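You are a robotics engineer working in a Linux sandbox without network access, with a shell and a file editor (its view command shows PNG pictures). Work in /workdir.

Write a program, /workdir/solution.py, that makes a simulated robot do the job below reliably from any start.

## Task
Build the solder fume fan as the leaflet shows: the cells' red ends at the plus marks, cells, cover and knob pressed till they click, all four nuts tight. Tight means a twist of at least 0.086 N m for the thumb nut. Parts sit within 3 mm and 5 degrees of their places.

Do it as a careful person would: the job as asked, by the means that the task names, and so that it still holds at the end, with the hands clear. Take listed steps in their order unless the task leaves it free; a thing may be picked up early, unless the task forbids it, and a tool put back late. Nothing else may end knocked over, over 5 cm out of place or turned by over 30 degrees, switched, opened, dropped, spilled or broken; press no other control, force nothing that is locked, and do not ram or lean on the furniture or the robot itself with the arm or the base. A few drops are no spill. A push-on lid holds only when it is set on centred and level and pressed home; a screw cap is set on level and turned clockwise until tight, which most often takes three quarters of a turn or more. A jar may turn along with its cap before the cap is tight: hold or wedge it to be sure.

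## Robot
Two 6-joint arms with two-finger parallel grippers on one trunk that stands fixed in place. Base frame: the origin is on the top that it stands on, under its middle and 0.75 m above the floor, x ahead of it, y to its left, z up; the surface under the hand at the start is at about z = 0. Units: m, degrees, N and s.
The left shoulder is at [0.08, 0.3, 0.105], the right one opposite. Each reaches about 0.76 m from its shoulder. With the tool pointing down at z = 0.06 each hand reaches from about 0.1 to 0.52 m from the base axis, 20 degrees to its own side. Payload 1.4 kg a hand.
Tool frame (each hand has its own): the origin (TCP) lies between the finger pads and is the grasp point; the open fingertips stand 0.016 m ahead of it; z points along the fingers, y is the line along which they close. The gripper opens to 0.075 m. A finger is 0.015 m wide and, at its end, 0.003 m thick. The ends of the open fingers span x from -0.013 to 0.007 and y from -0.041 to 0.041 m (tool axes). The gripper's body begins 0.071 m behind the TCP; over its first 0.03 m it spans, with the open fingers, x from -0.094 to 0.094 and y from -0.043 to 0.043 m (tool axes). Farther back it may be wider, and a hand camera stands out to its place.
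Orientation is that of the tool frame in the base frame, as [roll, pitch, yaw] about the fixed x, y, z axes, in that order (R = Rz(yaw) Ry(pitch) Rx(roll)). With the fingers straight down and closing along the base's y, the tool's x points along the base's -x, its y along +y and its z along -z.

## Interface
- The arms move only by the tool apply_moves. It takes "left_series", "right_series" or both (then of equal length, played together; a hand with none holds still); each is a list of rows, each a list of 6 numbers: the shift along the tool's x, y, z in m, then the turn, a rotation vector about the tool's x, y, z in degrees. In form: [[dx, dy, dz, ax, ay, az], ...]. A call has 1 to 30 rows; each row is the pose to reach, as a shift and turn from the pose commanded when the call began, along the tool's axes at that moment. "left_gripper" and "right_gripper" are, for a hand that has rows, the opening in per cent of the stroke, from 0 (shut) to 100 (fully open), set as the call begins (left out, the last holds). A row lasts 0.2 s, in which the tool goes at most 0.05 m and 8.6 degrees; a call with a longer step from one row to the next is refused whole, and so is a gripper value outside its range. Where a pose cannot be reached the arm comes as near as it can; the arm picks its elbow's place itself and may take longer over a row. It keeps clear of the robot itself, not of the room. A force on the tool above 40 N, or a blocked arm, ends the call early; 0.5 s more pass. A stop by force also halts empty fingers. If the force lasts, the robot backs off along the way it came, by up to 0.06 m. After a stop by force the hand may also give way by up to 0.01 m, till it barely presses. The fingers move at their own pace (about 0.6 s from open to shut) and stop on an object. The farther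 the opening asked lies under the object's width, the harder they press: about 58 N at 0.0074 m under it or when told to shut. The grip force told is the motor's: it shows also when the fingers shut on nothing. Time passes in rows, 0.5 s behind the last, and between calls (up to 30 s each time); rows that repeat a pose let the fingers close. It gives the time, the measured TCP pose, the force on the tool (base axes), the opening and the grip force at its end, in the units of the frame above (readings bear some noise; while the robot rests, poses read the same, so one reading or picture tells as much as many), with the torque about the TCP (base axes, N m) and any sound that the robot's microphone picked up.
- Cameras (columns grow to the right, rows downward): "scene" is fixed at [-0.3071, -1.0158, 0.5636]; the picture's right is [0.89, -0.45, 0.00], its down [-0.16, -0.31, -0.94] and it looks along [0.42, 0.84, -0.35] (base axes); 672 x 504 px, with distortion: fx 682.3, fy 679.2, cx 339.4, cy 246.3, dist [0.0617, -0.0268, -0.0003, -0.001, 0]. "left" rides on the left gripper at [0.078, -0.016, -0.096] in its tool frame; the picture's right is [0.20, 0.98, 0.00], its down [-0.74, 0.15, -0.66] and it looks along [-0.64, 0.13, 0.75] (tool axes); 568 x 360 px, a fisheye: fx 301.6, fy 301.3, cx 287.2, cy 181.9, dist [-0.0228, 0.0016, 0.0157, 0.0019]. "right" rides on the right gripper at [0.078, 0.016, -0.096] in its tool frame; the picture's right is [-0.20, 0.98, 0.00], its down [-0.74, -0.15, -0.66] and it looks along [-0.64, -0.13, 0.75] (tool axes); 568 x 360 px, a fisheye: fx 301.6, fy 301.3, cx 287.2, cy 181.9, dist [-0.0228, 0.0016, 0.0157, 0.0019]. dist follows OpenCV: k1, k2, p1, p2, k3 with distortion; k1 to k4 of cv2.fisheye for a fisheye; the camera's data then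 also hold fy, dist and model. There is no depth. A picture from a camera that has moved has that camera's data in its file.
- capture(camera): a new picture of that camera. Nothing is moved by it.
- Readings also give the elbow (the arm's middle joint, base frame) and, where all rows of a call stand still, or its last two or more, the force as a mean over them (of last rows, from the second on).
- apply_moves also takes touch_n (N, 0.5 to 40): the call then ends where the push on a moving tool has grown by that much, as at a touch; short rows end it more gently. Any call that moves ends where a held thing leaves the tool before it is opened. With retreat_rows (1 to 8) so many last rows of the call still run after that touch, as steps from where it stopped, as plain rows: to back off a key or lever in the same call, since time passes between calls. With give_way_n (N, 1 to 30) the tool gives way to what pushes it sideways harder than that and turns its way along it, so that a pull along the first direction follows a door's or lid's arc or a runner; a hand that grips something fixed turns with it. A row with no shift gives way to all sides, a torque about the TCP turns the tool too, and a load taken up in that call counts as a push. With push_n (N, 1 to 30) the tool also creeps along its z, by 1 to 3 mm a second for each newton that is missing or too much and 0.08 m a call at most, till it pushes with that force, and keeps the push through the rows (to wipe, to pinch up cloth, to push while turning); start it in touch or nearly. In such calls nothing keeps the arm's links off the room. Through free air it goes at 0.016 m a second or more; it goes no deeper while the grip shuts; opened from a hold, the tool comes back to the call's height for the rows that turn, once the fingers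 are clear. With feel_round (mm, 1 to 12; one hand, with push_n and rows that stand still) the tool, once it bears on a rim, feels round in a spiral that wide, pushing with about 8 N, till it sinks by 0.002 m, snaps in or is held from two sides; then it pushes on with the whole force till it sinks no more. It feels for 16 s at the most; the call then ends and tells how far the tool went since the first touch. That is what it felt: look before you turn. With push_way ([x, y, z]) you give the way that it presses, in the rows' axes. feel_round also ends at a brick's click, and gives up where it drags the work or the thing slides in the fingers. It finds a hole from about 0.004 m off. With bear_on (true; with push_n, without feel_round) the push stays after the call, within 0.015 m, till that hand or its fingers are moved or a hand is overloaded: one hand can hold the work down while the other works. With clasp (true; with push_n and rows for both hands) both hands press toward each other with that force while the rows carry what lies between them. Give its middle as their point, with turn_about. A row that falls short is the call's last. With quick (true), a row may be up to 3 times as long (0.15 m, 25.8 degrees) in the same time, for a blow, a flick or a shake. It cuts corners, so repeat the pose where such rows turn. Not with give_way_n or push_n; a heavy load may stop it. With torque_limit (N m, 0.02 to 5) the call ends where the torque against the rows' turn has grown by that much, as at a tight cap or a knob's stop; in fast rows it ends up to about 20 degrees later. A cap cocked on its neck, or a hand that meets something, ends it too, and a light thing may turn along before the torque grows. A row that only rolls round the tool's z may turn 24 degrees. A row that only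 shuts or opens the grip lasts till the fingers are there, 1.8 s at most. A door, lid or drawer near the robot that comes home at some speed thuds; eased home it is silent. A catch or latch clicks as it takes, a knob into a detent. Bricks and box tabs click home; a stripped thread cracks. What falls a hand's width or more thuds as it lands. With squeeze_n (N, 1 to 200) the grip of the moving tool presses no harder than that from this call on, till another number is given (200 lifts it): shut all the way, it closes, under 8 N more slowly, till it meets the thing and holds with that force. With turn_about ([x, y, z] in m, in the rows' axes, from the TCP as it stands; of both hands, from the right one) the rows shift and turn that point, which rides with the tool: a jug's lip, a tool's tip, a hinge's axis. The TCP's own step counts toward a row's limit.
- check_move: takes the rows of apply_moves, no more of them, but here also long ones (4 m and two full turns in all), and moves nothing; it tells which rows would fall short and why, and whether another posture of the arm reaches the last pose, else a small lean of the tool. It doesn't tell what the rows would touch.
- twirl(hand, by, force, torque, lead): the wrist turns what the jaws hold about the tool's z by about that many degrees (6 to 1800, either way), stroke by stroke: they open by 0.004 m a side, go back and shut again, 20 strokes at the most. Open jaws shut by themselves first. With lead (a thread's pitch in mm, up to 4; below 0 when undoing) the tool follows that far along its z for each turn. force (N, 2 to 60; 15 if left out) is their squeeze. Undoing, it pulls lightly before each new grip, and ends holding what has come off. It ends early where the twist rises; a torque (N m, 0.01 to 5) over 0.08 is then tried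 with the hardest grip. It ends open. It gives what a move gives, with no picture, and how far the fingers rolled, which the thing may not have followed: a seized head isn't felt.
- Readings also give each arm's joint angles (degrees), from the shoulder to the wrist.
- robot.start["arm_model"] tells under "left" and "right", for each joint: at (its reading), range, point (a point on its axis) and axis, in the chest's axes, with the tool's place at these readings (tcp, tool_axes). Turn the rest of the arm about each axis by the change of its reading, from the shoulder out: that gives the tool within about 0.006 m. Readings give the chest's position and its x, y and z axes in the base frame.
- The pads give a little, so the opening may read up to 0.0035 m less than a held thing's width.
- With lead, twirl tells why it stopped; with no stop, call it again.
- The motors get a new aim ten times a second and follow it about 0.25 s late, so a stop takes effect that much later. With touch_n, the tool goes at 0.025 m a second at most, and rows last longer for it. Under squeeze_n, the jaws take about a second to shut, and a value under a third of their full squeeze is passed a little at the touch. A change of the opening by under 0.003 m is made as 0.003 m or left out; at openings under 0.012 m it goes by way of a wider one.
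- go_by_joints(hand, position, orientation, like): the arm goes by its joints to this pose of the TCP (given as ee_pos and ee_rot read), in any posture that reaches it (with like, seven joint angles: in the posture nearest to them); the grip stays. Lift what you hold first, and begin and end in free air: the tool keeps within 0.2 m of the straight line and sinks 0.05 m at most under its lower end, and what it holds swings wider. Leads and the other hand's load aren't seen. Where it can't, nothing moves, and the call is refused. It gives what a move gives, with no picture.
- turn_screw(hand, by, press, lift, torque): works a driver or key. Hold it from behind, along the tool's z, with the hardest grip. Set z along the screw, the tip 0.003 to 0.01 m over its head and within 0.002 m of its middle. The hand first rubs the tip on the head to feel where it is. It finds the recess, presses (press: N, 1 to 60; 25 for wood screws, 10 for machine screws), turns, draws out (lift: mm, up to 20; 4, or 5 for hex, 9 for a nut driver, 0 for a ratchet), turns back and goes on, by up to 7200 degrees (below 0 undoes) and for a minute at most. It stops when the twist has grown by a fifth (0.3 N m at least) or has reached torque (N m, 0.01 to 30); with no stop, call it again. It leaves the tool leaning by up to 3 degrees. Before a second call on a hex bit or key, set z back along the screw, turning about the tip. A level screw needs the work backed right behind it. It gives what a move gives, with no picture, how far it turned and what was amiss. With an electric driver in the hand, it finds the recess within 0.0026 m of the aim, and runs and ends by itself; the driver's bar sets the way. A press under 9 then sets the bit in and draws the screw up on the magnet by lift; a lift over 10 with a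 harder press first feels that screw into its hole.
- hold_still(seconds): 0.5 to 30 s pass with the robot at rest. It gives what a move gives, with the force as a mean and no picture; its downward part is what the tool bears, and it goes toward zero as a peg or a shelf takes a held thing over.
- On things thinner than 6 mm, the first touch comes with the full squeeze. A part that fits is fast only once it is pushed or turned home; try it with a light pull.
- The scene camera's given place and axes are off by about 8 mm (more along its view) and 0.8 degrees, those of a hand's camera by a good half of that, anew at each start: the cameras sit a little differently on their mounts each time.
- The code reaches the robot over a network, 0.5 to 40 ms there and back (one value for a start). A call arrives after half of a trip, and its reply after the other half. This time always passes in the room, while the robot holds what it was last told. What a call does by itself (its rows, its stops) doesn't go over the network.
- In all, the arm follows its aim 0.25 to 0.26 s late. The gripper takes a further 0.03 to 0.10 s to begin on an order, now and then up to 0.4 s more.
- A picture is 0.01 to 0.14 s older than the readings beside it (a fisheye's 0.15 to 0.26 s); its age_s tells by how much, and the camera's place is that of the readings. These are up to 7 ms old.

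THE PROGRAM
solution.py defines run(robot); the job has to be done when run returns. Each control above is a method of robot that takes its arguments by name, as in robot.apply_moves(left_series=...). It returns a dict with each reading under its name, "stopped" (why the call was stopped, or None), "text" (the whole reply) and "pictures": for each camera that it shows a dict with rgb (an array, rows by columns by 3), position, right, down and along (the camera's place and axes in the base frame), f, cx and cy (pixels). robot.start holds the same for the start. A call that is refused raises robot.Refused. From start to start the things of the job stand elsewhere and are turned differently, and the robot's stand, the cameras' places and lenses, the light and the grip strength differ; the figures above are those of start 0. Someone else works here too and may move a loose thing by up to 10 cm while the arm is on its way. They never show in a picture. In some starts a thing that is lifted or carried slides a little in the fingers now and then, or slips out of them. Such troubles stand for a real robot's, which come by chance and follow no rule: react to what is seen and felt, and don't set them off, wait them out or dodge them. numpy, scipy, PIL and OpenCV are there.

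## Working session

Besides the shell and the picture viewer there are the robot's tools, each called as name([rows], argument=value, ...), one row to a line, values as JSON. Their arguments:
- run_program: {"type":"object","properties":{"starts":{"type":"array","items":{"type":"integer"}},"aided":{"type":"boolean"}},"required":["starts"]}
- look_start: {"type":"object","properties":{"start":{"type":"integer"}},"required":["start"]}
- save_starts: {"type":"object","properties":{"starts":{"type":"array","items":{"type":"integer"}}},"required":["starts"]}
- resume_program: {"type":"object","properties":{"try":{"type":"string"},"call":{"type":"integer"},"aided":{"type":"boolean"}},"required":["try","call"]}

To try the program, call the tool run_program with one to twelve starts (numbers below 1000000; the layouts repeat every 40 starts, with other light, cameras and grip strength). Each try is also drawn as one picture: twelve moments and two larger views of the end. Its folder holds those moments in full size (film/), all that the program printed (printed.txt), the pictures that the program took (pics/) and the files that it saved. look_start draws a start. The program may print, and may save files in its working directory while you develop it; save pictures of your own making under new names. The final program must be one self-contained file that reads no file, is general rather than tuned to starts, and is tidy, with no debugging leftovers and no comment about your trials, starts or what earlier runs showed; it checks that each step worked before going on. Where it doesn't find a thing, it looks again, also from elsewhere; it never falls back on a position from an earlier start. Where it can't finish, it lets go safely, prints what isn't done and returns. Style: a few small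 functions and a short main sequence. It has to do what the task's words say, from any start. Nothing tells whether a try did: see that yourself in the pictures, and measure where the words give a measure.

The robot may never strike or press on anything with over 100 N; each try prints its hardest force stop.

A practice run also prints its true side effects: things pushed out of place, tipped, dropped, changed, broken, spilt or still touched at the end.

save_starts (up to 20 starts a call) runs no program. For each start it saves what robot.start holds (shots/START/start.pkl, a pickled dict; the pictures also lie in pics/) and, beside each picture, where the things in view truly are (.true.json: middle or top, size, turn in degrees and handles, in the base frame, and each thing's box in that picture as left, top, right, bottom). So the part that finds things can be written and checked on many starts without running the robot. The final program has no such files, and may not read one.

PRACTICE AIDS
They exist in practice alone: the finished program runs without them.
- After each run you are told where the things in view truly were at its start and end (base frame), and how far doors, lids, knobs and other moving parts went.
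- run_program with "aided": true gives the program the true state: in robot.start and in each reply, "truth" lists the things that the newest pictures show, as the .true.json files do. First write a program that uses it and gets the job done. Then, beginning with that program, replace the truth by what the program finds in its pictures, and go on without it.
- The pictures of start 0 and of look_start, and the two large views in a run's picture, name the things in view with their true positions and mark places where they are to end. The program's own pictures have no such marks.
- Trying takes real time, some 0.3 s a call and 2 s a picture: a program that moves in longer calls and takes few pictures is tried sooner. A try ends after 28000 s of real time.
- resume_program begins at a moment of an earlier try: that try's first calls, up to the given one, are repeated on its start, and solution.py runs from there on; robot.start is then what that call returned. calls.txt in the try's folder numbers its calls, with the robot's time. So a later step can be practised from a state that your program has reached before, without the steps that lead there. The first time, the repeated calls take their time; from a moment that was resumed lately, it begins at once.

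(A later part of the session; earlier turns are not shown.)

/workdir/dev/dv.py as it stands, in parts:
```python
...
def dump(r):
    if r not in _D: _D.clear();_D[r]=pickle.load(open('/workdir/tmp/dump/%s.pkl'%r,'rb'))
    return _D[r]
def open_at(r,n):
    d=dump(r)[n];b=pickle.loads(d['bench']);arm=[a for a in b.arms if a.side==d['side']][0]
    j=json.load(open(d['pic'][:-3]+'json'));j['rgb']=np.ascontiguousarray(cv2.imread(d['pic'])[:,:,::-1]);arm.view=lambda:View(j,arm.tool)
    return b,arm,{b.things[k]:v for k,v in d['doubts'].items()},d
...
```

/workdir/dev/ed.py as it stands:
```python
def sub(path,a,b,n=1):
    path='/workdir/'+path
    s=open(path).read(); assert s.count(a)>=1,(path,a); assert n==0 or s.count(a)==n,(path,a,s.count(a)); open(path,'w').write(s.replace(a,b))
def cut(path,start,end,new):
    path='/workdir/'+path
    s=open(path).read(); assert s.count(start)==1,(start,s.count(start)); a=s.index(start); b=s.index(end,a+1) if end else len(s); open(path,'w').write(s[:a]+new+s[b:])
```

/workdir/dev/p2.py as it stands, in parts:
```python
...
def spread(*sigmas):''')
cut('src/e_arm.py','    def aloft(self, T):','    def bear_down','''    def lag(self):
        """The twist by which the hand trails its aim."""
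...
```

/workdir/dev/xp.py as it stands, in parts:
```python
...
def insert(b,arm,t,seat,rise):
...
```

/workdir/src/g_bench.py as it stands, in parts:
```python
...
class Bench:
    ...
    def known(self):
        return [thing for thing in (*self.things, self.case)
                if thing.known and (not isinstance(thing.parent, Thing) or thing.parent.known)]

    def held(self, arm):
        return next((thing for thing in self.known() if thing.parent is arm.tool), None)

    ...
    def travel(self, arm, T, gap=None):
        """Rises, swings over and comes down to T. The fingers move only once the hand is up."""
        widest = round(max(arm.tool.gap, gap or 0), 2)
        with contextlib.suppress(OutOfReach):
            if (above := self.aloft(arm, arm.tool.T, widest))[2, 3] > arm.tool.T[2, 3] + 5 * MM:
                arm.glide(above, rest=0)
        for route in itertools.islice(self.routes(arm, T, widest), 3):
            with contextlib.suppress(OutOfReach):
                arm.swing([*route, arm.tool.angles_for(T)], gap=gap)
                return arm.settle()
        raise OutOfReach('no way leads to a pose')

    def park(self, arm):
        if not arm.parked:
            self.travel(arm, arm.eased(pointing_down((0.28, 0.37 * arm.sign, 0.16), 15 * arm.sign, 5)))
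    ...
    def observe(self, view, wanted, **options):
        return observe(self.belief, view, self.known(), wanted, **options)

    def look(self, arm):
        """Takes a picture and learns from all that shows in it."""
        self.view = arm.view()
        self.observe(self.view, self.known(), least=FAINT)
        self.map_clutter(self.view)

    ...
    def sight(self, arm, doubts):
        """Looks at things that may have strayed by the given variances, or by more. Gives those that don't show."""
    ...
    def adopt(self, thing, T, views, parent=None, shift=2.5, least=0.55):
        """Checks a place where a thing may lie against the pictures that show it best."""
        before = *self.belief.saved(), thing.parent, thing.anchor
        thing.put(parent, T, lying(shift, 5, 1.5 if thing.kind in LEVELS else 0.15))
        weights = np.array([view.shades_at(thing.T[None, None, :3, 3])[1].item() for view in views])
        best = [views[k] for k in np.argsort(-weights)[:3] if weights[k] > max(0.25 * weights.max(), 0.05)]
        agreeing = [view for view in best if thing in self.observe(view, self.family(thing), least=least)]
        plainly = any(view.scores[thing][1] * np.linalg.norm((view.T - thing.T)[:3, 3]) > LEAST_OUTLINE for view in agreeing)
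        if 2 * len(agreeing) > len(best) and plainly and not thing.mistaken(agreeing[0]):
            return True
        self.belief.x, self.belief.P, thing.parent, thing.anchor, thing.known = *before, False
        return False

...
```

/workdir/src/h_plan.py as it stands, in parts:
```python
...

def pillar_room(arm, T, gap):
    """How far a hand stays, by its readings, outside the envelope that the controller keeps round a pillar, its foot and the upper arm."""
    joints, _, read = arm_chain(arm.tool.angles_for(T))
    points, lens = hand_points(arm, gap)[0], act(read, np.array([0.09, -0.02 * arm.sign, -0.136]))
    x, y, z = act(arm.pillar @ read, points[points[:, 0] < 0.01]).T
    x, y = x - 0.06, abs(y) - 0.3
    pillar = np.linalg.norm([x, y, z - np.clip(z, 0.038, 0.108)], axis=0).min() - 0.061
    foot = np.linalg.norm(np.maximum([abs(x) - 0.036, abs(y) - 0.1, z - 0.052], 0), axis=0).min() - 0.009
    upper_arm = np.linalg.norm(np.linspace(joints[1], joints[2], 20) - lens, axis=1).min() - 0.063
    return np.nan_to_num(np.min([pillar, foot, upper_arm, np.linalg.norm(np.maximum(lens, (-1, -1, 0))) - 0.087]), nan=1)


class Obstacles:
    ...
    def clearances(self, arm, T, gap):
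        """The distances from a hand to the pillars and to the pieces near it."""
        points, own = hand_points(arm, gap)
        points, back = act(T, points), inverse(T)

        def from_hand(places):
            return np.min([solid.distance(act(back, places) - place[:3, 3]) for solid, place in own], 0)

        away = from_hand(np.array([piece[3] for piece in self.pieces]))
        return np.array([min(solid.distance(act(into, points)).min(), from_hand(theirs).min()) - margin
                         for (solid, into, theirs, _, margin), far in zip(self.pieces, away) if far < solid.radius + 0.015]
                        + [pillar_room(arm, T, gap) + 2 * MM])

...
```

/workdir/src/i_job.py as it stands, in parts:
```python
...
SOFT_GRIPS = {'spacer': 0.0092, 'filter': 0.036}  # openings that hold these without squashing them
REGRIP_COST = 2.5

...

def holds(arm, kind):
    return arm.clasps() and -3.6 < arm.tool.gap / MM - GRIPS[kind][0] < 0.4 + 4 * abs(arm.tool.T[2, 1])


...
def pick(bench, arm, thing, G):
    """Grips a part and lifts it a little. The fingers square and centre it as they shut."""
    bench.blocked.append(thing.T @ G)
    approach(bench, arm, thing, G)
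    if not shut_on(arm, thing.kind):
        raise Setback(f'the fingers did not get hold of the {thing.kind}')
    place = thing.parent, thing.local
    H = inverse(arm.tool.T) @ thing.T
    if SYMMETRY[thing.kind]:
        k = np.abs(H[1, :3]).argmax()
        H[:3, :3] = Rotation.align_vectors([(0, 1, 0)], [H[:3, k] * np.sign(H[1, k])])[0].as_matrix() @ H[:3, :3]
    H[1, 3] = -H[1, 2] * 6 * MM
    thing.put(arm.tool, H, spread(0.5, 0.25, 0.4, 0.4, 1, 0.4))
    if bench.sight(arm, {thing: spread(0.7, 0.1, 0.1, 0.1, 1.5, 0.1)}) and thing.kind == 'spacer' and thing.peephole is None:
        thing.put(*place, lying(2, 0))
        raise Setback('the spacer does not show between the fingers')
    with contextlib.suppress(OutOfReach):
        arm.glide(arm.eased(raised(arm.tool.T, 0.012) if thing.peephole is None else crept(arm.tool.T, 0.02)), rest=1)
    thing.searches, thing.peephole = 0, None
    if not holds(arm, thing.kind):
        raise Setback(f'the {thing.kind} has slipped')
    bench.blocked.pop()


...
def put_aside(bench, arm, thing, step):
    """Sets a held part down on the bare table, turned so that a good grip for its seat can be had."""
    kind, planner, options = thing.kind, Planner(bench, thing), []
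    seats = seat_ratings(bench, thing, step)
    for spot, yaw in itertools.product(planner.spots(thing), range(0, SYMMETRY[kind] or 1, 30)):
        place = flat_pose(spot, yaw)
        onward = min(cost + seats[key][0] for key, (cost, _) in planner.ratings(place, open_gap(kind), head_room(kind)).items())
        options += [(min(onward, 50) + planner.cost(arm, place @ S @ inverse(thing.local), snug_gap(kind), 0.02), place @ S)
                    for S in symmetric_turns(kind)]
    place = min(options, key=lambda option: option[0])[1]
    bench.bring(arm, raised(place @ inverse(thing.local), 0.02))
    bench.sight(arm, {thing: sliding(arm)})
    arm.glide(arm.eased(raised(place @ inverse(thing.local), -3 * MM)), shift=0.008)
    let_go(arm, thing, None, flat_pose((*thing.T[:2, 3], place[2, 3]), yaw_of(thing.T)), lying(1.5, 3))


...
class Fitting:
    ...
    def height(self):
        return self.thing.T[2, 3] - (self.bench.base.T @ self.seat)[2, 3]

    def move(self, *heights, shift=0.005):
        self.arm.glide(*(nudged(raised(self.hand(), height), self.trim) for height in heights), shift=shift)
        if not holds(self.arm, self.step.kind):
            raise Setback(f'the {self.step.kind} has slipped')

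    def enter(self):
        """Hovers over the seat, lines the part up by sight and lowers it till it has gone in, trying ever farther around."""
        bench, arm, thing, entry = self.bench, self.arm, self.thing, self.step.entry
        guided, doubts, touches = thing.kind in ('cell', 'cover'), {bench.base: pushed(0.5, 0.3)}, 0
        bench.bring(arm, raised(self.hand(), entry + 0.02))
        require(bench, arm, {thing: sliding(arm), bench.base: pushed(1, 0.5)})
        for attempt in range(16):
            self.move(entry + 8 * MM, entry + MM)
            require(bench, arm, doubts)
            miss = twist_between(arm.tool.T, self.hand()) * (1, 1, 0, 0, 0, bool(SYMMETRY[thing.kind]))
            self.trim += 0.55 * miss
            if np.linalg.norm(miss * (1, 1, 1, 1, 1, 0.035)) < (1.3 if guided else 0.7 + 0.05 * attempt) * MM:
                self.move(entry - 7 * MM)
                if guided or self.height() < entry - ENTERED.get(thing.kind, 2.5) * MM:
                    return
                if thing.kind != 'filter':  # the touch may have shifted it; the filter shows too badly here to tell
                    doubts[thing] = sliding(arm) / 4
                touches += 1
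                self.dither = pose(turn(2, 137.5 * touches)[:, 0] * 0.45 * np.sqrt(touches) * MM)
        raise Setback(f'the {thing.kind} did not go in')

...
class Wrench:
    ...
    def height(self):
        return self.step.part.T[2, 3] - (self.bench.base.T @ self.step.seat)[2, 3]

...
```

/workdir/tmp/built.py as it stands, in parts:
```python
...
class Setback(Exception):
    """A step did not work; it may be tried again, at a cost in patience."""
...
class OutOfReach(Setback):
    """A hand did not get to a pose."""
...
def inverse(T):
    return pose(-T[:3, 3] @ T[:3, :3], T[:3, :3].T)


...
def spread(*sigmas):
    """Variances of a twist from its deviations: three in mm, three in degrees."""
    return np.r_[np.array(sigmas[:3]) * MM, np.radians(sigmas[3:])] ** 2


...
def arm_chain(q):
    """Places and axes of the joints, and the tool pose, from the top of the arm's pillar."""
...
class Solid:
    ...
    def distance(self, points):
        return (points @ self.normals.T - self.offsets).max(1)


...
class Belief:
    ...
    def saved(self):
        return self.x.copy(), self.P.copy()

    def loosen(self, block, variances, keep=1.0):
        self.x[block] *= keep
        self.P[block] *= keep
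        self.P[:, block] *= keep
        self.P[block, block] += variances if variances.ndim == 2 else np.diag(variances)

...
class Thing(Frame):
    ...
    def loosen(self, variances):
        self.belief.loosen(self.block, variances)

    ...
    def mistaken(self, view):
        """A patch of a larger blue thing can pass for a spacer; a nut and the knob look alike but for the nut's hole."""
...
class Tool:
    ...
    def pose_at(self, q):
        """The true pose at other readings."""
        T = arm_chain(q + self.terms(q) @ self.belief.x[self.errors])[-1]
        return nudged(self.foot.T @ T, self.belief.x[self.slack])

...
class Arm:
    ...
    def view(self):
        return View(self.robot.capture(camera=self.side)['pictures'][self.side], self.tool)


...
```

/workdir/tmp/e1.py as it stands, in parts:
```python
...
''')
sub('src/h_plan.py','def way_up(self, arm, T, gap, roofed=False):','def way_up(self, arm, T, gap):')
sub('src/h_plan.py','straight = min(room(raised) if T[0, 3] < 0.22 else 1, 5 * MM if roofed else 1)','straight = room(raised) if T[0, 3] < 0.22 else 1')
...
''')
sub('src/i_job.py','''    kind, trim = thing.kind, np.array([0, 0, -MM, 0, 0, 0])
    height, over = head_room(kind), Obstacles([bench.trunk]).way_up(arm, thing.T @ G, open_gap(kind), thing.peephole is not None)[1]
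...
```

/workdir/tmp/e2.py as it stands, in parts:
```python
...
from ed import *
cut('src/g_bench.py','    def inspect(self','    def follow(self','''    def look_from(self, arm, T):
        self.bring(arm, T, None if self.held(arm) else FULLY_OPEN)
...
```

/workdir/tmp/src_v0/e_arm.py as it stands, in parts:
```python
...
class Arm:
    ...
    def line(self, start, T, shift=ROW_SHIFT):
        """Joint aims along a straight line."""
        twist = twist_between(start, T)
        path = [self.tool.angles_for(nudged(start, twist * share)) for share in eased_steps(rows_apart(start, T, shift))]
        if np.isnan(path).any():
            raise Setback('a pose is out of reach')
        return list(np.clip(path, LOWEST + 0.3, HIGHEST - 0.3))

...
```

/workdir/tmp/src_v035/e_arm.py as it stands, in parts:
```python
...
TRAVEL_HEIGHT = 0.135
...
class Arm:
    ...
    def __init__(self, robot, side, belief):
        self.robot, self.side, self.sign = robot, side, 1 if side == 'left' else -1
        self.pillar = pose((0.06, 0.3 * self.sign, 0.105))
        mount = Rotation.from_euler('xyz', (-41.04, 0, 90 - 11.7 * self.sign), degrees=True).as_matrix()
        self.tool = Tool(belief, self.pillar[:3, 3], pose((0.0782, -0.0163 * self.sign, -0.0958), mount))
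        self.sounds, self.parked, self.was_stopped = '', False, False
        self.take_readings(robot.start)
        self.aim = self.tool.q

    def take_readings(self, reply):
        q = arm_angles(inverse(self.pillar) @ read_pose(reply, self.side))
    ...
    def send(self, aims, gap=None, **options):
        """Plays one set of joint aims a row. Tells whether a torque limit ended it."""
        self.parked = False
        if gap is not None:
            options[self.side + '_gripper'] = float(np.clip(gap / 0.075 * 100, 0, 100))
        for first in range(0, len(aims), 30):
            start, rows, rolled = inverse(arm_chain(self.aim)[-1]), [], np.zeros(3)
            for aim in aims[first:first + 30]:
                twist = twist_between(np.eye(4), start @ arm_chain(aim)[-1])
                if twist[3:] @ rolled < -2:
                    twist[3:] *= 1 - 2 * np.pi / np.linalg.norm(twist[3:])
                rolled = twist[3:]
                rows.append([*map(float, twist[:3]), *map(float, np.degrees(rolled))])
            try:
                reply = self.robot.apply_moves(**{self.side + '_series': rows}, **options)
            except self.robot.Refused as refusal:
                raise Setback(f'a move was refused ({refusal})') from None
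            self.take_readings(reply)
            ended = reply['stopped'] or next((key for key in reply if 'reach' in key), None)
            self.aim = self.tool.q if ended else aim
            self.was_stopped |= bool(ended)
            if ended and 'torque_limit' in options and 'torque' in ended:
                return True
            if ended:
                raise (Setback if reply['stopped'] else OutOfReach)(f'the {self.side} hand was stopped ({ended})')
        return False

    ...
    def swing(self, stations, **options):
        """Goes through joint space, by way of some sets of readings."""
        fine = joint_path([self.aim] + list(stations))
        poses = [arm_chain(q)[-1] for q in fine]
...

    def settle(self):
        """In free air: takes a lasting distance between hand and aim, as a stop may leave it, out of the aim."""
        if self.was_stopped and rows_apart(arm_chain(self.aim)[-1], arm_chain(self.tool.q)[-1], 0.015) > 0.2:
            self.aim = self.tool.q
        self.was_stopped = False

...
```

```bash
cd /workdir; cp -r src tmp/src_v037; cat dev/ed.py; python - <<'E'
import sys;sys.path.insert(0,'dev')
from ed import *
# D
sub('src/h_plan.py','''def pillar_room(arm, T, gap):
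    """How far a hand stays, by its readings, outside the envelope that the controller keeps round a pillar, its foot and the upper arm."""
''','''def body_room(arm, T, gap):
    """How far a hand stays, by its readings, outside the envelope that the controller keeps round the robot's own body."""
''')
sub('src/h_plan.py','''    x, y, z = act(arm.pillar @ read, points[points[:, 0] < 0.01]).T
''','''    places = act(arm.pillar @ read, points)
    trunk = min(solid.distance(places).min() for solid in SOLIDS['trunk'][:3]) - 0.005
    x, y, z = places[points[:, 0] < 0.01].T
''')
sub('src/h_plan.py','np.min([pillar, foot, upper_arm,','np.min([trunk, pillar, foot, upper_arm,')
sub('src/h_plan.py','[pillar_room(arm, T, gap) + 2 * MM]','[body_room(arm, T, gap) + 2 * MM]')
sub('src/h_plan.py','The distances from a hand to the pillars and to the pieces near it.','The distances from a hand to the pieces near it and to the robot\'s own body.')
# C
sub('src/e_arm.py','''        self.aim = self.tool.q

    def take''','''        self.aim, self.trail = self.tool.q, []

    def take''')
sub('src/e_arm.py','''            start, rows, rolled = inverse(arm_chain(self.aim)[-1]), [], np.zeros(3)
            for aim in aims[first:first + 30]:
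''','''            start, rows, rolled, part = inverse(arm_chain(self.aim)[-1]), [], np.zeros(3), aims[first:first + 30]
            for aim in part:
''')
sub('src/e_arm.py','''            self.aim = self.tool.q if ended else aim
''','''            self.aim = self.tool.q if ended else part[-1]
            self.trail += part[:np.abs(part - self.aim).max(1).argmin() + 1]
''')
sub('src/e_arm.py','''    def settle(self):''','''    def retrace(self):
        """Goes back the way it came, without the loops, till the hand is up again."""
        way = [self.aim]
        for aim in self.trail[::-1]:
            near = np.flatnonzero(np.abs(way - aim).max(1) < 3)
            way = way[:near[0] + 1] if len(near) else way + [aim]
            if self.tool.pose_at(way[-1])[2, 3] > TRAVEL_HEIGHT - 0.01:
                break
        self.swing(way)

    def settle(self):''')
sub('src/g_bench.py','''                return arm.settle()
        raise OutOfReach('no way leads to a pose')
''','''                return arm.settle()
        if arm.tool.T[2, 3] < TRAVEL_HEIGHT - 0.015:
            arm.retrace()
        raise OutOfReach('no way leads to a pose')
''')
# B
sub('src/g_bench.py','''        if 2 * len(agreeing) > len(best) and plainly and not thing.mistaken(agreeing[0]):
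''','''        twins = sum(other.kind == thing.kind and np.linalg.norm((other.T - thing.T)[:3, 3]) < 0.01 for other in self.known()) - 1
        if 2 * len(agreeing) > len(best) and plainly and twins < 1 and not thing.mistaken(agreeing[0]):
''')
E
cat /tmp/bash_jobs.1000/4fff23891e14/stdout; ls -la tmp/dump
```

```text
def sub(path,a,b,n=1):
    path='/workdir/'+path
    s=open(path).read(); assert s.count(a)>=1,(path,a); assert n==0 or s.count(a)==n,(path,a,s.count(a)); open(path,'w').write(s.replace(a,b))
def cut(path,start,end,new):
    path='/workdir/'+path
    s=open(path).read(); assert s.count(start)==1,(start,s.count(start)); a=s.index(start); b=s.index(end,a+1) if end else len(s); open(path,'w').write(s[:a]+new+s[b:])
total 115556
drwxr-xr-x  2 agent agent     4096 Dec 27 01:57 .
drwxr-xr-x 19 agent agent     4096 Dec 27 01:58 ..
-rw-r--r--  1 agent agent  8221988 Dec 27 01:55 036_start206.pkl
-rw-r--r--  1 agent agent  6703155 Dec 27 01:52 036_start208.pkl
-rw-r--r--  1 agent agent  5482633 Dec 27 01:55 036_start209.pkl
-rw-r--r--  1 agent agent 13097000 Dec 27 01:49 036_start211.pkl
-rw-r--r--  1 agent agent  5176732 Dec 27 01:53 036_start212.pkl
-rw-r--r--  1 agent agent  7007397 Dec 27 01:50 036_start218.pkl
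-rw-r--r--  1 agent agent  5141920 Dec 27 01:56 037_start14.pkl
-rw-r--r--  1 agent agent  6961139 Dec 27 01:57 037_start203.pkl
-rw-r--r--  1 agent agent  7254997 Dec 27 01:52 037_start223.pkl
-rw-r--r--  1 agent agent  7257256 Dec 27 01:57 037_start229.pkl
-rw-r--r--  1 agent agent 13039048 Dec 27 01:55 037_start231.pkl
-rw-r--r--  1 agent agent  6651546 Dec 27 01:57 037_start237.pkl
-rw-r--r--  1 agent agent 10577661 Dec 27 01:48 037_start25.pkl
-rw-r--r--  1 agent agent  6950189 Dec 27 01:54 037_start27.pkl
-rw-r--r--  1 agent agent  8769862 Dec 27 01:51 037_start69.pkl
```

```bash
cd /workdir/dev; cat > t_nut.py <<'E'
from dv import *
import multiprocessing as mp
def one(r):
    D=dump(r);out=[];line=None
    for n in sorted(D):
        if D[n]['where']=='pick' : line=[r[4:],str(n)];out.append(line)
        if line is None or len(line)>8: continue
        b,arm,db,d=open_at(r,n);t=b.held(arm)
        if not t or t.kind!='nut': continue
        t.put(arm.tool,t.anchor,np.zeros(6))
        for k,v in db.items():
            if k is not t: k.loosen(v)
        b.look(arm);s0=b.view.scores[t][0];sv=b.belief.saved()
        down=np.r_[arm.tool.T[2,:3]*MM,0,0,0];res=[]
        for sg in (1,3):
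            b.belief.x,b.belief.P=sv[0].copy(),sv[1].copy()
            t.loosen(np.outer(down,down)*sg**2);b.observe(b.view,[t],least=0.2);res.append('%.1f(%.2f)'%(b.belief.x[t.block][2]*1e3,b.view.scores[t][0]))
        line.append('%s %.2f %s |'%(d['where'][0],s0,' '.join(res)))
    return [' '.join(l[:6]) for l in out if len(l)>2]
cv2.setNumThreads(1)
runs=[os.path.basename(p)[:-4] for p in sorted(glob.glob('/workdir/tmp/dump/03*.pkl'))]
with mp.Pool(2) as p: print('\n'.join(x for o in p.map(one,runs,1) for x in o))
E
time OMP_NUM_THREADS=1 python t_nut.py
```

```text
start206 358 p 0.67 -0.1(0.67) -0.1(0.66) | e 0.56 -0.1(0.56) -0.2(0.56) | e 0.59 0.0(0.59) -0.0(0.59) | e 0.56 0.1(0.56) 0.1(0.56) |
start206 426 p 0.56 -0.3(0.71) -0.3(0.68) | e 0.00 -0.7(0.40) -1.2(0.41) | e 0.53 -0.3(0.55) -0.4(0.55) |
start206 491 p 0.62 -0.1(0.55) -0.0(0.62) | e 0.00 0.0(0.34) -0.1(0.36) | e 0.63 -0.0(0.63) 0.0(0.63) | e 0.61 -0.1(0.61) -0.1(0.61) |
start206 559 p 0.57 -0.1(0.57) -0.1(0.57) | e 0.55 -0.1(0.57) -0.7(0.59) | e 0.58 -0.1(0.60) -0.1(0.59) | e 0.62 -0.1(0.62) -0.2(0.62) |
start208 398 p 0.57 -0.3(0.58) -0.4(0.59) | e 0.51 -0.2(0.52) -0.2(0.53) | e 0.56 -0.1(0.55) -0.1(0.52) | e 0.53 -0.1(0.57) -0.2(0.61) |
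start208 465 p 0.64 0.3(0.63) 0.3(0.63) | e 0.66 0.2(0.68) 0.2(0.68) | e 0.68 0.3(0.65) 0.3(0.65) |
start208 538 p 0.59 -0.3(0.57) -0.3(0.59) | e 0.50 -0.4(0.56) -0.7(0.57) | e 0.44 -0.4(0.53) -1.3(0.44) | e 0.59 -0.4(0.63) -0.4(0.58) |
start208 608 p 0.51 -0.2(0.60) -0.2(0.57) | e 0.51 -0.3(0.54) -0.8(0.77) | e 0.44 -0.5(0.64) -1.0(0.57) | e 0.47 -0.3(0.54) -0.9(0.57) |
start209 357 p 0.64 -0.1(0.61) -0.0(0.64) | e 0.51 -0.1(0.61) -0.2(0.61) | e 0.59 -0.1(0.56) -0.1(0.56) | e 0.51 -0.0(0.51) -0.0(0.51) |
start209 424 p 0.69 -0.4(0.56) -0.4(0.56) | e 0.50 -0.4(0.60) -0.5(0.69) | e 0.55 -0.4(0.59) -0.4(0.59) | e 0.53 -0.4(0.63) -0.4(0.64) |
start209 491 p 0.60 -0.2(0.71) -0.3(0.73) | e 0.57 -0.4(0.70) -0.5(0.68) | e 0.67 -0.3(0.67) -0.4(0.66) |
start209 557 p 0.00 -0.1(0.33) -0.1(0.35) | e 0.50 -1.2(0.61) -1.6(0.80) | e 0.47 -1.1(0.59) -1.4(0.72) | e 0.46 -1.0(0.52) -1.2(0.61) |
start211 395 p 0.71 0.3(0.70) 0.3(0.70) | e 0.00 -0.4(0.38) -0.9(0.36) | e 0.55 -0.2(0.53) -0.0(0.52) | e 0.50 -0.1(0.50) 0.3(0.47) |
start211 454 p 0.52 -0.2(0.51) -0.1(0.53) | e 0.00 -0.2(0.43) -0.3(0.40) | e 0.60 -0.1(0.58) -0.1(0.58) | e 0.00 -0.2(0.44) -0.2(0.44) |
start211 527 p 0.63 -0.1(0.63) -0.0(0.61) | e 0.55 -0.3(0.55) -0.4(0.60) | e 0.64 -0.3(0.55) -0.4(0.56) |
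start211 592 p 0.48 -0.3(0.49) -0.3(0.52) | e 0.57 -0.3(0.59) -0.4(0.62) | e 0.49 -0.1(0.45) -0.1(0.43) | e 0.46 -0.1(0.45) -0.1(0.45) |
start211 659 p 0.92 0.4(0.89) 0.6(0.87) | e 0.46 0.4(0.48) 0.5(0.47) | e 0.43 0.7(0.51) 0.9(0.58) | e 0.00 0.5(0.44) 0.8(0.44) |
start212 348 p 0.71 -0.0(0.71) -0.0(0.71) | e 0.51 0.1(0.51) 0.0(0.51) | e 0.55 0.3(0.53) 0.3(0.53) |
start212 416 p 0.56 -0.0(0.52) -0.0(0.59) | e 0.73 -0.2(0.75) -0.2(0.73) | e 0.68 0.3(0.75) 0.4(0.74) | e 0.00 1.0(0.61) 1.4(0.72) |
start212 489 p 0.64 -0.0(0.64) -0.0(0.64) | e 0.66 0.1(0.66) 0.1(0.66) | e 0.64 -0.0(0.64) -0.0(0.64) |
start212 555 p 0.45 -0.2(0.44) -0.2(0.44) | e 0.46 -0.4(0.53) -0.6(0.58) | e 0.52 -0.2(0.51) -0.2(0.48) |
start218 346 p 0.73 0.0(0.73) 0.1(0.75) | e 0.43 -0.5(0.47) -0.6(0.52) | e 0.61 -0.3(0.65) -0.4(0.65) |
start218 464 p 0.59 -0.3(0.57) -0.1(0.62) | e 0.00 -0.5(0.43) -0.8(0.47) | e 0.44 -0.3(0.38) -0.4(0.40) | e 0.00 -0.4(0.32) -0.5(0.35) |
start218 545 p 0.54 -0.5(0.52) -0.6(0.51) | e 0.46 -0.5(0.58) -0.7(0.62) | e 0.00 -0.5(0.39) -0.7(0.41) | e 0.44 -0.5(0.43) -0.6(0.43) |
start218 619 p 0.00 0.2(0.41) 1.0(0.46) | e 0.89 -0.1(0.89) -0.3(0.89) | e 0.81 0.0(0.81) -0.1(0.81) | e 0.83 0.1(0.82) 0.0(0.83) |
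start14 355 p 0.65 -0.2(0.70) -0.2(0.67) | e 0.46 -0.4(0.50) -0.8(0.63) | e 0.51 -0.4(0.53) -0.5(0.54) | e 0.59 -0.4(0.56) -0.4(0.56) |
start14 422 p 0.63 0.2(0.59) 0.4(0.58) | e 0.53 -0.4(0.59) -0.5(0.64) | e 0.72 -0.1(0.72) -0.2(0.72) |
start14 487 p 0.50 -0.2(0.45) -0.1(0.44) | e 0.46 -0.1(0.49) -0.2(0.43) | e 0.51 -0.1(0.50) -0.2(0.49) |
start14 552 p 0.00 1.1(0.29) 1.6(0.28) | e 0.84 0.1(0.84) 0.0(0.84) | e 0.71 0.3(0.72) 0.3(0.72) | e 0.53 -0.6(0.55) -0.7(0.61) |
start203 426 p 0.74 -0.2(0.73) -0.2(0.73) | e 0.55 -0.1(0.55) -0.2(0.58) | e 0.56 -0.0(0.56) -0.0(0.56) | e 0.53 -0.0(0.53) -0.0(0.53) |
start203 499 p 0.59 -0.0(0.60) -0.0(0.60) | e 0.54 -0.1(0.54) -0.1(0.54) | e 0.55 -0.1(0.56) -0.2(0.57) | e 0.55 -0.2(0.56) -0.2(0.56) |
start203 566 p 0.57 -0.2(0.56) -0.2(0.56) | e 0.56 -0.2(0.54) -0.3(0.54) | e 0.63 -0.2(0.63) -0.2(0.63) | e 0.63 -0.2(0.59) -0.2(0.59) |
start203 636 p 0.51 0.0(0.56) 0.2(0.53) | e 0.00 0.1(0.42) 0.0(0.40) | e 0.00 0.1(0.41) 0.3(0.43) | e 0.47 0.2(0.49) 0.3(0.48) |
start213 410 p 0.71 -0.2(0.74) -0.2(0.71) | e 0.55 -0.3(0.57) -0.5(0.68) | e 0.58 -0.3(0.53) -0.3(0.60) |
start213 477 p 0.63 0.2(0.62) 0.3(0.66) | e 0.63 0.2(0.66) 0.3(0.66) | e 0.59 0.4(0.58) 0.4(0.58) | e 0.61 0.4(0.60) 0.5(0.59) |
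start213 547 p 0.67 0.0(0.67) 0.0(0.67) | e 0.72 0.0(0.67) -0.1(0.78) | e 0.71 -0.0(0.73) -0.1(0.74) | e 0.69 0.0(0.69) 0.0(0.69) |
start213 628 p 0.50 -0.6(0.80) -0.7(0.80) | e 0.00 -0.9(0.48) -1.5(0.67) | e 0.00 -0.8(0.62) -1.4(0.79) | e 0.00 -0.8(0.65) -1.1(0.83) |
start223 370 p 0.68 -0.3(0.73) -0.2(0.70) | e 0.00 -0.6(0.40) -0.7(0.51) | e 0.44 -0.5(0.45) -0.5(0.40) | e 0.50 -0.4(0.44) -0.5(0.44) |
start223 439 p 0.58 0.3(0.57) 0.3(0.59) | e 0.55 0.4(0.56) 0.5(0.58) | e 0.47 0.5(0.50) 0.6(0.53) | e 0.60 0.5(0.60) 0.5(0.60) |
start223 506 p 0.67 0.1(0.71) 0.5(0.55) | e 0.54 -0.1(0.52) -0.3(0.57) | e 0.49 -0.1(0.49) 0.2(0.53) | e 0.58 0.1(0.58) 0.2(0.53) |
start223 575 p 0.00 0.0(0.00) 0.0(0.00) | p 0.00 0.0(0.00) 3.0(0.22) |
start223 592 p 0.62 0.0(0.65) 0.4(0.55) | e 0.46 -0.1(0.47) -0.4(0.50) | e 0.51 0.1(0.53) 0.1(0.54) | e 0.49 0.0(0.49) 0.0(0.49) |
start229 342 p 0.45 -0.6(0.54) -0.7(0.54) | e 0.00 -0.5(0.45) -0.6(0.51) | e 0.63 -0.2(0.63) -0.2(0.63) | e 0.58 -0.4(0.53) -0.4(0.51) |
start229 417 p 0.50 -0.6(0.56) -0.7(0.56) | e 0.00 -0.7(0.57) -0.9(0.55) | e 0.42 -0.7(0.51) -0.8(0.55) | e 0.51 -0.5(0.63) -0.6(0.61) |
start229 488 p 0.46 0.2(0.47) 0.4(0.48) | e 0.00 0.0(0.42) -0.1(0.42) | e 0.00 0.3(0.43) 0.4(0.42) | e 0.00 0.1(0.47) 0.1(0.47) |
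start229 560 p 0.65 0.2(0.64) 0.2(0.64) | e 0.54 0.0(0.54) -0.0(0.60) | e 0.60 0.2(0.57) 0.2(0.57) | e 0.60 0.2(0.56) 0.2(0.54) |
start231 388 p 0.65 0.2(0.66) 0.2(0.63) | e 0.64 0.2(0.59) 0.2(0.59) | e 0.59 0.3(0.56) 0.4(0.56) | e 0.57 0.4(0.55) 0.4(0.55) |
start231 443 p 0.60 0.5(0.65) 0.6(0.65) | e 0.50 0.6(0.54) 0.6(0.54) | e 0.55 0.5(0.52) 0.5(0.55) | e 0.53 0.6(0.56) 0.6(0.55) |
start231 512 p 0.61 -0.0(0.59) -0.0(0.59) | e 0.56 -0.1(0.59) -0.1(0.59) | e 0.57 -0.0(0.57) -0.0(0.57) | e 0.52 -0.5(0.55) -0.5(0.56) |
start231 584 p 0.77 0.1(0.77) 0.0(0.77) | e 0.89 0.3(0.89) 0.5(0.89) | e 0.79 0.3(0.79) 0.6(0.79) | e 0.79 0.4(0.79) 0.6(0.79) |
start231 817 p 0.00 -0.3(0.20) -1.5(0.32) | p 0.00 -1.3(0.28) -1.9(0.38) |
start231 873 p 0.00 0.0(0.34) 0.0(0.37) | e 0.00 -0.0(0.32) -0.1(0.35) | e 0.00 0.2(0.23) -0.0(0.24) | e 0.00 -0.1(0.31) -1.4(0.36) |
start237 371 p 0.63 0.2(0.55) 0.2(0.56) | e 0.77 -0.0(0.81) -0.2(0.82) | e 0.83 0.0(0.83) 0.0(0.83) |
start237 437 p 0.00 0.3(0.56) 0.5(0.51) | e 0.49 0.4(0.60) 0.5(0.61) | e 0.57 0.6(0.59) 0.8(0.67) | e 0.48 0.7(0.63) 1.0(0.64) |
start237 511 p 0.69 -0.3(0.69) -0.3(0.70) | e 0.69 -0.2(0.69) -0.3(0.68) | e 0.67 -0.0(0.67) -0.0(0.70) | e 0.72 0.1(0.70) 0.1(0.70) |
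start237 580 p 0.94 0.2(0.97) 0.3(0.97) | e 1.00 0.3(1.00) 0.5(0.95) | e 0.97 0.2(0.97) 0.2(0.94) | e 0.94 0.2(0.97) 0.3(0.97) |
start25 351 p 0.43 -0.3(0.39) -0.3(0.45) | e 0.00 -0.3(0.44) -0.5(0.51) | e 0.49 -0.1(0.52) 0.0(0.49) | e 0.46 0.2(0.42) 0.3(0.41) |
start25 402 p 0.00 -1.1(0.61) -1.4(0.69) | e 0.00 -1.2(0.41) -1.3(0.50) | e 0.00 -0.9(0.49) -1.1(0.50) | e 0.00 -0.9(0.49) -1.1(0.53) |
start25 470 p 0.48 -0.4(0.49) -0.4(0.44) | e 0.00 -0.9(0.38) -1.5(0.37) | e 0.00 -0.5(0.39) -0.4(0.39) |
start25 535 p 0.64 -0.1(0.58) -0.1(0.64) | e 0.00 -0.3(0.24) -0.5(0.25) | e 0.46 0.1(0.44) 0.6(0.39) |
start25 601 p 0.70 0.0(0.70) 0.0(0.70) | e 0.69 -0.1(0.74) -0.2(0.65) | e 0.53 0.0(0.49) 0.0(0.49) |
start27 348 p 0.47 0.0(0.47) 0.1(0.48) | e 0.49 0.0(0.46) -0.0(0.49) | e 0.52 0.2(0.51) 0.3(0.52) | e 0.56 0.1(0.53) 0.1(0.53) |
start27 416 p 0.50 0.1(0.51) 0.2(0.51) | e 0.67 -0.0(0.67) -0.1(0.64) | e 0.78 0.0(0.81) 0.0(0.78) |
start27 481 p 0.60 0.1(0.53) 0.1(0.53) | e 0.55 -0.2(0.53) -0.3(0.52) | e 0.56 -0.3(0.61) -0.4(0.61) | e 0.52 -0.2(0.58) -0.3(0.53) |
start27 552 p 0.84 0.4(0.73) 0.6(0.75) | e 0.91 0.0(0.91) -0.0(0.91) | e 0.72 0.4(0.69) 0.6(0.68) | e 0.83 0.2(0.82) 0.2(0.82) |
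start69 352 p 0.00 -0.4(0.38) -0.4(0.38) | e 0.00 -0.9(0.44) -1.2(0.49) | e 0.00 0.8(0.21) 0.0(0.00) | e 0.00 0.3(0.25) 1.0(0.27) |
start69 393 p 0.58 -0.2(0.62) -0.2(0.61) | e 0.48 -0.2(0.54) -0.2(0.54) | e 0.61 -0.2(0.61) -0.1(0.61) | e 0.53 -0.2(0.53) -0.2(0.53) |
start69 461 p 0.50 0.1(0.53) 0.0(0.50) | e 0.49 -0.0(0.52) -0.1(0.54) | e 0.52 0.0(0.52) -0.0(0.53) | e 0.58 0.0(0.58) 0.0(0.58) |
start69 532 p 0.54 0.0(0.54) 0.1(0.54) | e 0.51 0.1(0.51) 0.1(0.51) | e 0.58 0.2(0.61) 0.3(0.59) | e 0.61 0.1(0.67) 0.1(0.67) |
start69 681 p 0.53 -0.3(0.49) -0.3(0.49) | e 0.00 -0.4(0.42) -0.4(0.44) | e 0.51 -0.1(0.50) -0.1(0.50) |
start69 749 p 0.00 0.0(0.40) -0.0(0.40) | e 0.00 -0.0(0.36) -0.1(0.35) |
real	0m39.111s
user	1m11.459s
sys	0m0.932s
```

```bash
cd /workdir; python - <<'E'
import sys;sys.path.insert(0,'dev')
from ed import *
cut('src/i_job.py','REGRIP_COST = 2.5','def holds(','''FIRM_GRIPS = ('nut', 'knob')  # these keep their angle in the fingers better than a picture could tell it
REGRIP_COST = 2.5


def sliding(arm, thing):
    """The covariance for a held part, which may slide down between the pads or turn there."""
    down = np.r_[arm.tool.T[2, :3] * MM, 0, 0, 0]
    if thing.kind in FIRM_GRIPS:
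        return 0.35 ** 2 * np.outer(down, down)
    return 1.5 ** 2 * np.outer(down, down) + np.diag(spread(0.25, 0.1, 0.25, 0.1, 1.5, 0.1))


''')
sub('src/i_job.py','''    thing.put(arm.tool, H, spread(0.5, 0.25, 0.4, 0.4, 1, 0.4))
    if bench.sight(arm, {thing: spread(0.7, 0.1, 0.1, 0.1, 1.5, 0.1)}) and thing.kind == 'spacer' and thing.peephole is None:
''','''    firm = thing.kind in FIRM_GRIPS
    thing.put(arm.tool, H, spread(0.6, 0.25, 0.3, 0.3, 0.3, 0.3) if firm else spread(0.5, 0.25, 0.4, 0.4, 1, 0.4))
    squeezed = spread(0.2, 0, 0, 0, 0, 0) if firm else spread(0.7, 0.1, 0.1, 0.1, 1.5, 0.1)
    if bench.sight(arm, {thing: squeezed}) and thing.kind == 'spacer' and thing.peephole is None:
''')
sub('src/i_job.py','sliding(arm)}','sliding(arm, thing)}')
sub('src/i_job.py','sliding(arm), bench','sliding(arm, thing), bench')
sub('src/i_job.py','sliding(arm) / 4','sliding(arm, thing) / 4')
sub('src/i_job.py','''                self.move(entry - 7 * MM)
''','''                self.move(entry - 7 * MM)
                if thing.kind == 'nut' and self.height() < MM:
                    raise Setback('a nut has missed its rod')
''')
E
grep -n "sliding" src/i_job.py; cd dev; cat > t_nut2.py <<'E'
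from dv import *
import multiprocessing as mp
def one(r):
    D=dump(r);out=[];line=None;st=None
    for n in sorted(D):
        if D[n]['where']=='pick' : line=[r[4:],str(n)];out.append(line);st=None
        if line is None or len(line)>5: continue
        b,arm,db,d=open_at(r,n);t=b.held(arm)
        if not t or t.kind not in FIRM_GRIPS: continue
        if d['where']=='pick':
            t.put(arm.tool,t.anchor,spread(0.6, 0.25, 0.3, 0.3, 0.3, 0.3));db={t:spread(0.2,0,0,0,0,0)};line[1]+=t.kind[0]
        elif st is None: continue
        else:
            t.put(arm.tool,t.anchor,st[1]);b.belief.x[t.block]=st[0]
            if t in db: db[t]=sliding(arm,t)
        lost=b.sight(arm,db);st=b.belief.x[t.block].copy(),b.belief.P[t.block,t.block].copy()
        line.append('%s%s %4.1f %4.1f|'%(d['where'][0],'L' if t in lost else ' ',st[0][0]*1e3,st[0][2]*1e3))
    return [' '.join(l[:6]) for l in out if len(l)>2]
cv2.setNumThreads(1)
runs=[os.path.basename(p)[:-4] for p in sorted(glob.glob('/workdir/tmp/dump/03*.pkl'))]
with mp.Pool(2) as p: print('\n'.join(x for o in p.map(one,runs,1) for x in o))
E
time OMP_NUM_THREADS=1 python t_nut2.py
```

```text
17:def sliding(arm, thing):
138:    bench.sight(arm, {thing: sliding(arm, thing)})
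179:        require(bench, arm, {thing: sliding(arm, thing), bench.base: pushed(1, 0.5)})
192:                    doubts[thing] = sliding(arm, thing) / 4
start206 116k p  -0.1  0.1| e  -0.2  0.1| e  -0.3  0.1| e  -0.3  0.2|
start206 358n p  -0.1  0.0| e  -0.2  0.1| e  -0.2  0.1| e  -0.2  0.2|
start206 426n p  -0.1 -0.1| eL -0.1 -0.1| e  -0.1 -0.3|
start206 491n p   0.1 -0.1| eL  0.1 -0.1| e   0.2 -0.3| e   0.2 -0.4|
start206 559n p  -0.1 -0.0| e  -0.1  0.0| e  -0.1 -0.0| e  -0.1 -0.0|
start208 169k p  -0.1  0.0| e  -0.2  0.1| e  -0.3  0.2| e  -0.4  0.3|
start208 398n p  -0.3 -0.0| e  -0.3  0.1| e  -0.3  0.2| e  -0.3  0.2|
start208 465n p   0.2  0.1| e   0.1  0.1| e   0.1  0.1|
start208 538n p  -0.2 -0.0| e  -0.3 -0.1| e  -0.3 -0.1| e  -0.3 -0.1|
start208 608n p  -0.1 -0.0| e  -0.5 -0.5| e  -0.5 -0.5| e  -0.6 -0.4|
start209 120k p   0.1  0.1| e  -0.0  0.2| e  -0.0  0.3|
start209 357n p  -0.1 -0.0| e  -0.1  0.0| e  -0.1  0.0| e  -0.1  0.0|
start209 424n p  -0.4 -0.0| e  -0.5  0.0| e  -0.5  0.1| e  -0.6  0.2|
start209 491n p  -0.2  0.0| e  -0.3 -0.0| e  -0.3  0.0|
start209 557n pL  0.0  0.0| e  -0.7 -0.2| e  -0.8 -0.1| e  -0.9 -0.1|
start211 139k p  -0.2  0.0| e  -0.3 -0.1| e  -0.4 -0.0| e  -0.4 -0.0|
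start211 395n p   0.3 -0.1| eL  0.3 -0.1| e   0.3 -0.3| e   0.3 -0.4|
start211 454n p  -0.0 -0.1| eL -0.0 -0.1| e   0.0 -0.1| e   0.0 -0.1|
start211 527n p   0.1 -0.1| e   0.0 -0.3| e   0.0 -0.4|
start211 592n p  -0.1 -0.1| e  -0.2 -0.1| e  -0.2 -0.0| e  -0.2 -0.0|
start211 659n p   0.1  0.1| e   0.1  0.2| e   0.1  0.3| e   0.1  0.2|
start212 122k p  -0.1  0.0| e  -0.2  0.0| e  -0.3  0.1| e  -0.3  0.1|
start212 348n p  -0.1  0.0| e  -0.1  0.2| e  -0.1  0.2|
start212 416n p   0.0 -0.1| e   0.0 -0.2| e   0.0 -0.1| e   0.1  1.0|
start212 489n p   0.0 -0.0| e   0.0  0.0| e  -0.0  0.0|
start212 555n p  -0.1 -0.1| e  -0.1 -0.2| e  -0.1 -0.2|
start218 123k p  -0.2  0.0| e  -0.2  0.0| e  -0.3  0.1| e  -0.3  0.1|
start218 346n p   0.1 -0.1| e  -0.0 -0.6| e  -0.0 -0.5|
start218 464n p  -0.0 -0.1| e  -0.1 -0.3| e  -0.1 -0.3| e  -0.1 -0.3|
start218 545n p  -0.3 -0.1| e  -0.3 -0.1| e  -0.3 -0.1| e  -0.3 -0.2|
start218 619n pL  0.0  0.0| e  -0.4  0.2| e  -0.5  0.3| e  -0.6  0.5|
start14 116k p  -0.5  0.0| e  -0.5  0.1| e  -0.6  0.1|
start14 355n p   0.0 -0.1| e  -0.1 -0.3| e  -0.1 -0.3| e  -0.1 -0.3|
start14 422n p   0.2 -0.1| e   0.2 -0.4| e   0.2 -0.4|
start14 487n p  -0.0 -0.1| e  -0.0 -0.0| e  -0.0 -0.1|
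start14 552n pL  0.0  0.0| e  -0.1  0.1| e  -0.2  0.3| e  -0.2  0.2|
start203 116k p  -0.1  0.1| e  -0.2  0.2| e  -0.3  0.2|
start203 426n p  -0.2 -0.0| e  -0.2  0.1| e  -0.2  0.1| e  -0.2  0.2|
start203 499n p  -0.0 -0.0| e  -0.1 -0.1| e  -0.1 -0.1| e  -0.1 -0.0|
start203 566n p  -0.2 -0.0| e  -0.2 -0.0| e  -0.2 -0.0| e  -0.2 -0.0|
start203 636n p   0.0  0.0| e   0.0  0.1| e   0.0  0.1| e   0.0  0.1|
start213 140k p  -0.0  0.1| e  -0.0  0.1| e  -0.1  0.1| e  -0.1  0.2|
start213 410n p  -0.2 -0.0| e  -0.2 -0.1| e  -0.3 -0.0|
start213 477n p   0.1  0.0| e   0.1  0.2| e   0.1  0.2| e   0.1  0.3|
start213 547n p  -0.0  0.1| e  -0.0  0.1| e  -0.1  0.1| e  -0.1  0.1|
start213 628n p  -0.5 -0.1| e  -0.8 -0.6| e  -0.8 -0.5| e  -0.8 -0.5|
start223 115k p  -0.1  0.1| e  -0.1  0.1| e  -0.2  0.2| e  -0.3  0.3|
start223 370n p  -0.0 -0.1| e  -0.1 -0.4| e  -0.1 -0.4| e  -0.1 -0.4|
start223 439n p   0.2  0.0| e   0.2  0.2| e   0.2  0.3| e   0.2  0.3|
start223 506n p   0.1 -0.0| e   0.1 -0.1| e   0.1 -0.2| e   0.1 -0.2|
start223 575n pL  0.0  0.0| p   0.5  2.5|
start223 592n p   0.2 -0.0| e   0.1 -0.2| e   0.1 -0.2| e   0.1 -0.2|
start229 124k p  -0.4  0.0| e  -0.5 -0.1| e  -0.5 -0.1|
start229 342n p  -0.3 -0.1| e  -0.4 -0.1| e  -0.3 -0.1| e  -0.4 -0.0|
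start229 417n p  -0.4 -0.1| e  -0.5 -0.2| e  -0.5 -0.1| e  -0.5 -0.1|
start229 488n p   0.1  0.1| eL  0.1  0.1| e   0.2  0.1| e   0.2 -0.0|
start229 560n p   0.1  0.1| e   0.0  0.1| e   0.0  0.1| e   0.0  0.2|
start231 118k p   0.2  0.0| e   0.1  0.1| e   0.1  0.1|
start231 388n p   0.1  0.0| e   0.1  0.1| e   0.1  0.2| e   0.1  0.2|
start231 443n p   0.4  0.0| e   0.4  0.1| e   0.4  0.1| e   0.4  0.1|
start231 512n p   0.0 -0.0| e  -0.1 -0.0| e  -0.1  0.0| e  -0.1 -0.0|
start231 584n p   0.0  0.0| e  -0.0  0.2| e  -0.0  0.2| e  -0.0  0.3|
start231 817n pL  0.0  0.0| pL  0.0  0.0|
start231 873n pL  0.0  0.0| eL  0.0  0.0| e   0.0  0.0| e   0.0  0.0|
start237 132k p  -0.2 -0.0| e  -0.3  0.1| e  -0.3  0.2| e  -0.4  0.2|
start237 371n p   0.1  0.1| e  -0.0  0.1| e  -0.1  0.2|
start237 437n p   0.1  0.1| e   0.2  0.2| e   0.2  0.3| e   0.2  0.3|
start237 511n p  -0.1 -0.0| e  -0.2 -0.0| e  -0.1 -0.0| e  -0.1  0.0|
start237 580n p   0.1 -0.0| e   0.1 -0.0| e   0.2 -0.0| e   0.2 -0.0|
start25 117k p   0.1  0.1| e   0.0  0.2| e  -0.1  0.3|
start25 351n pL  0.0  0.0| e  -0.3  0.0| e  -0.3  0.1| e  -0.4  0.1|
start25 402n p  -0.7 -0.2| e  -0.8 -0.2| e  -0.9 -0.2| e  -0.8 -0.2|
start25 470n p  -0.2 -0.1| eL -0.2 -0.1| e  -0.2 -0.1|
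start25 535n p   0.0 -0.1| eL  0.0 -0.1| e   0.1 -0.2|
start25 601n p  -0.0  0.0| e  -0.1 -0.0| e  -0.1  0.0|
start27 117k p   0.6  0.2| e   0.6  0.3| e   0.5  0.4| e   0.5  0.5|
start27 348n p   0.1 -0.0| e   0.0 -0.0| e   0.1  0.0| e   0.1  0.0|
start27 416n p   0.1 -0.0| e   0.1 -0.1| e   0.1 -0.1|
start27 481n p   0.2 -0.0| e   0.2 -0.2| e   0.2 -0.3| e   0.2 -0.3|
start27 552n p   0.2  0.1| e   0.1  0.1| e   0.1  0.2| e   0.0  0.3|
start69 118k p  -0.1  0.0| e  -0.2  0.1| e  -0.3  0.1|
start69 352n pL  0.0  0.0| e  -0.6 -0.1| e  -0.6 -0.1| e  -0.6 -0.1|
start69 393n p  -0.1 -0.1| e  -0.1 -0.1| e  -0.1 -0.1| e  -0.1 -0.1|
start69 461n p   0.1 -0.0| e  -0.0  0.0| e  -0.1  0.1| e  -0.1  0.1|
start69 532n p   0.1  0.0| e  -0.0  0.1| e   0.0  0.1| e   0.0  0.1|
start69 681n p  -0.2 -0.1| e  -0.2 -0.1| e  -0.2 -0.1|
start69 749n p  -0.0  0.1| eL -0.0  0.1|
real	0m32.761s
user	0m58.371s
sys	0m0.623s
```

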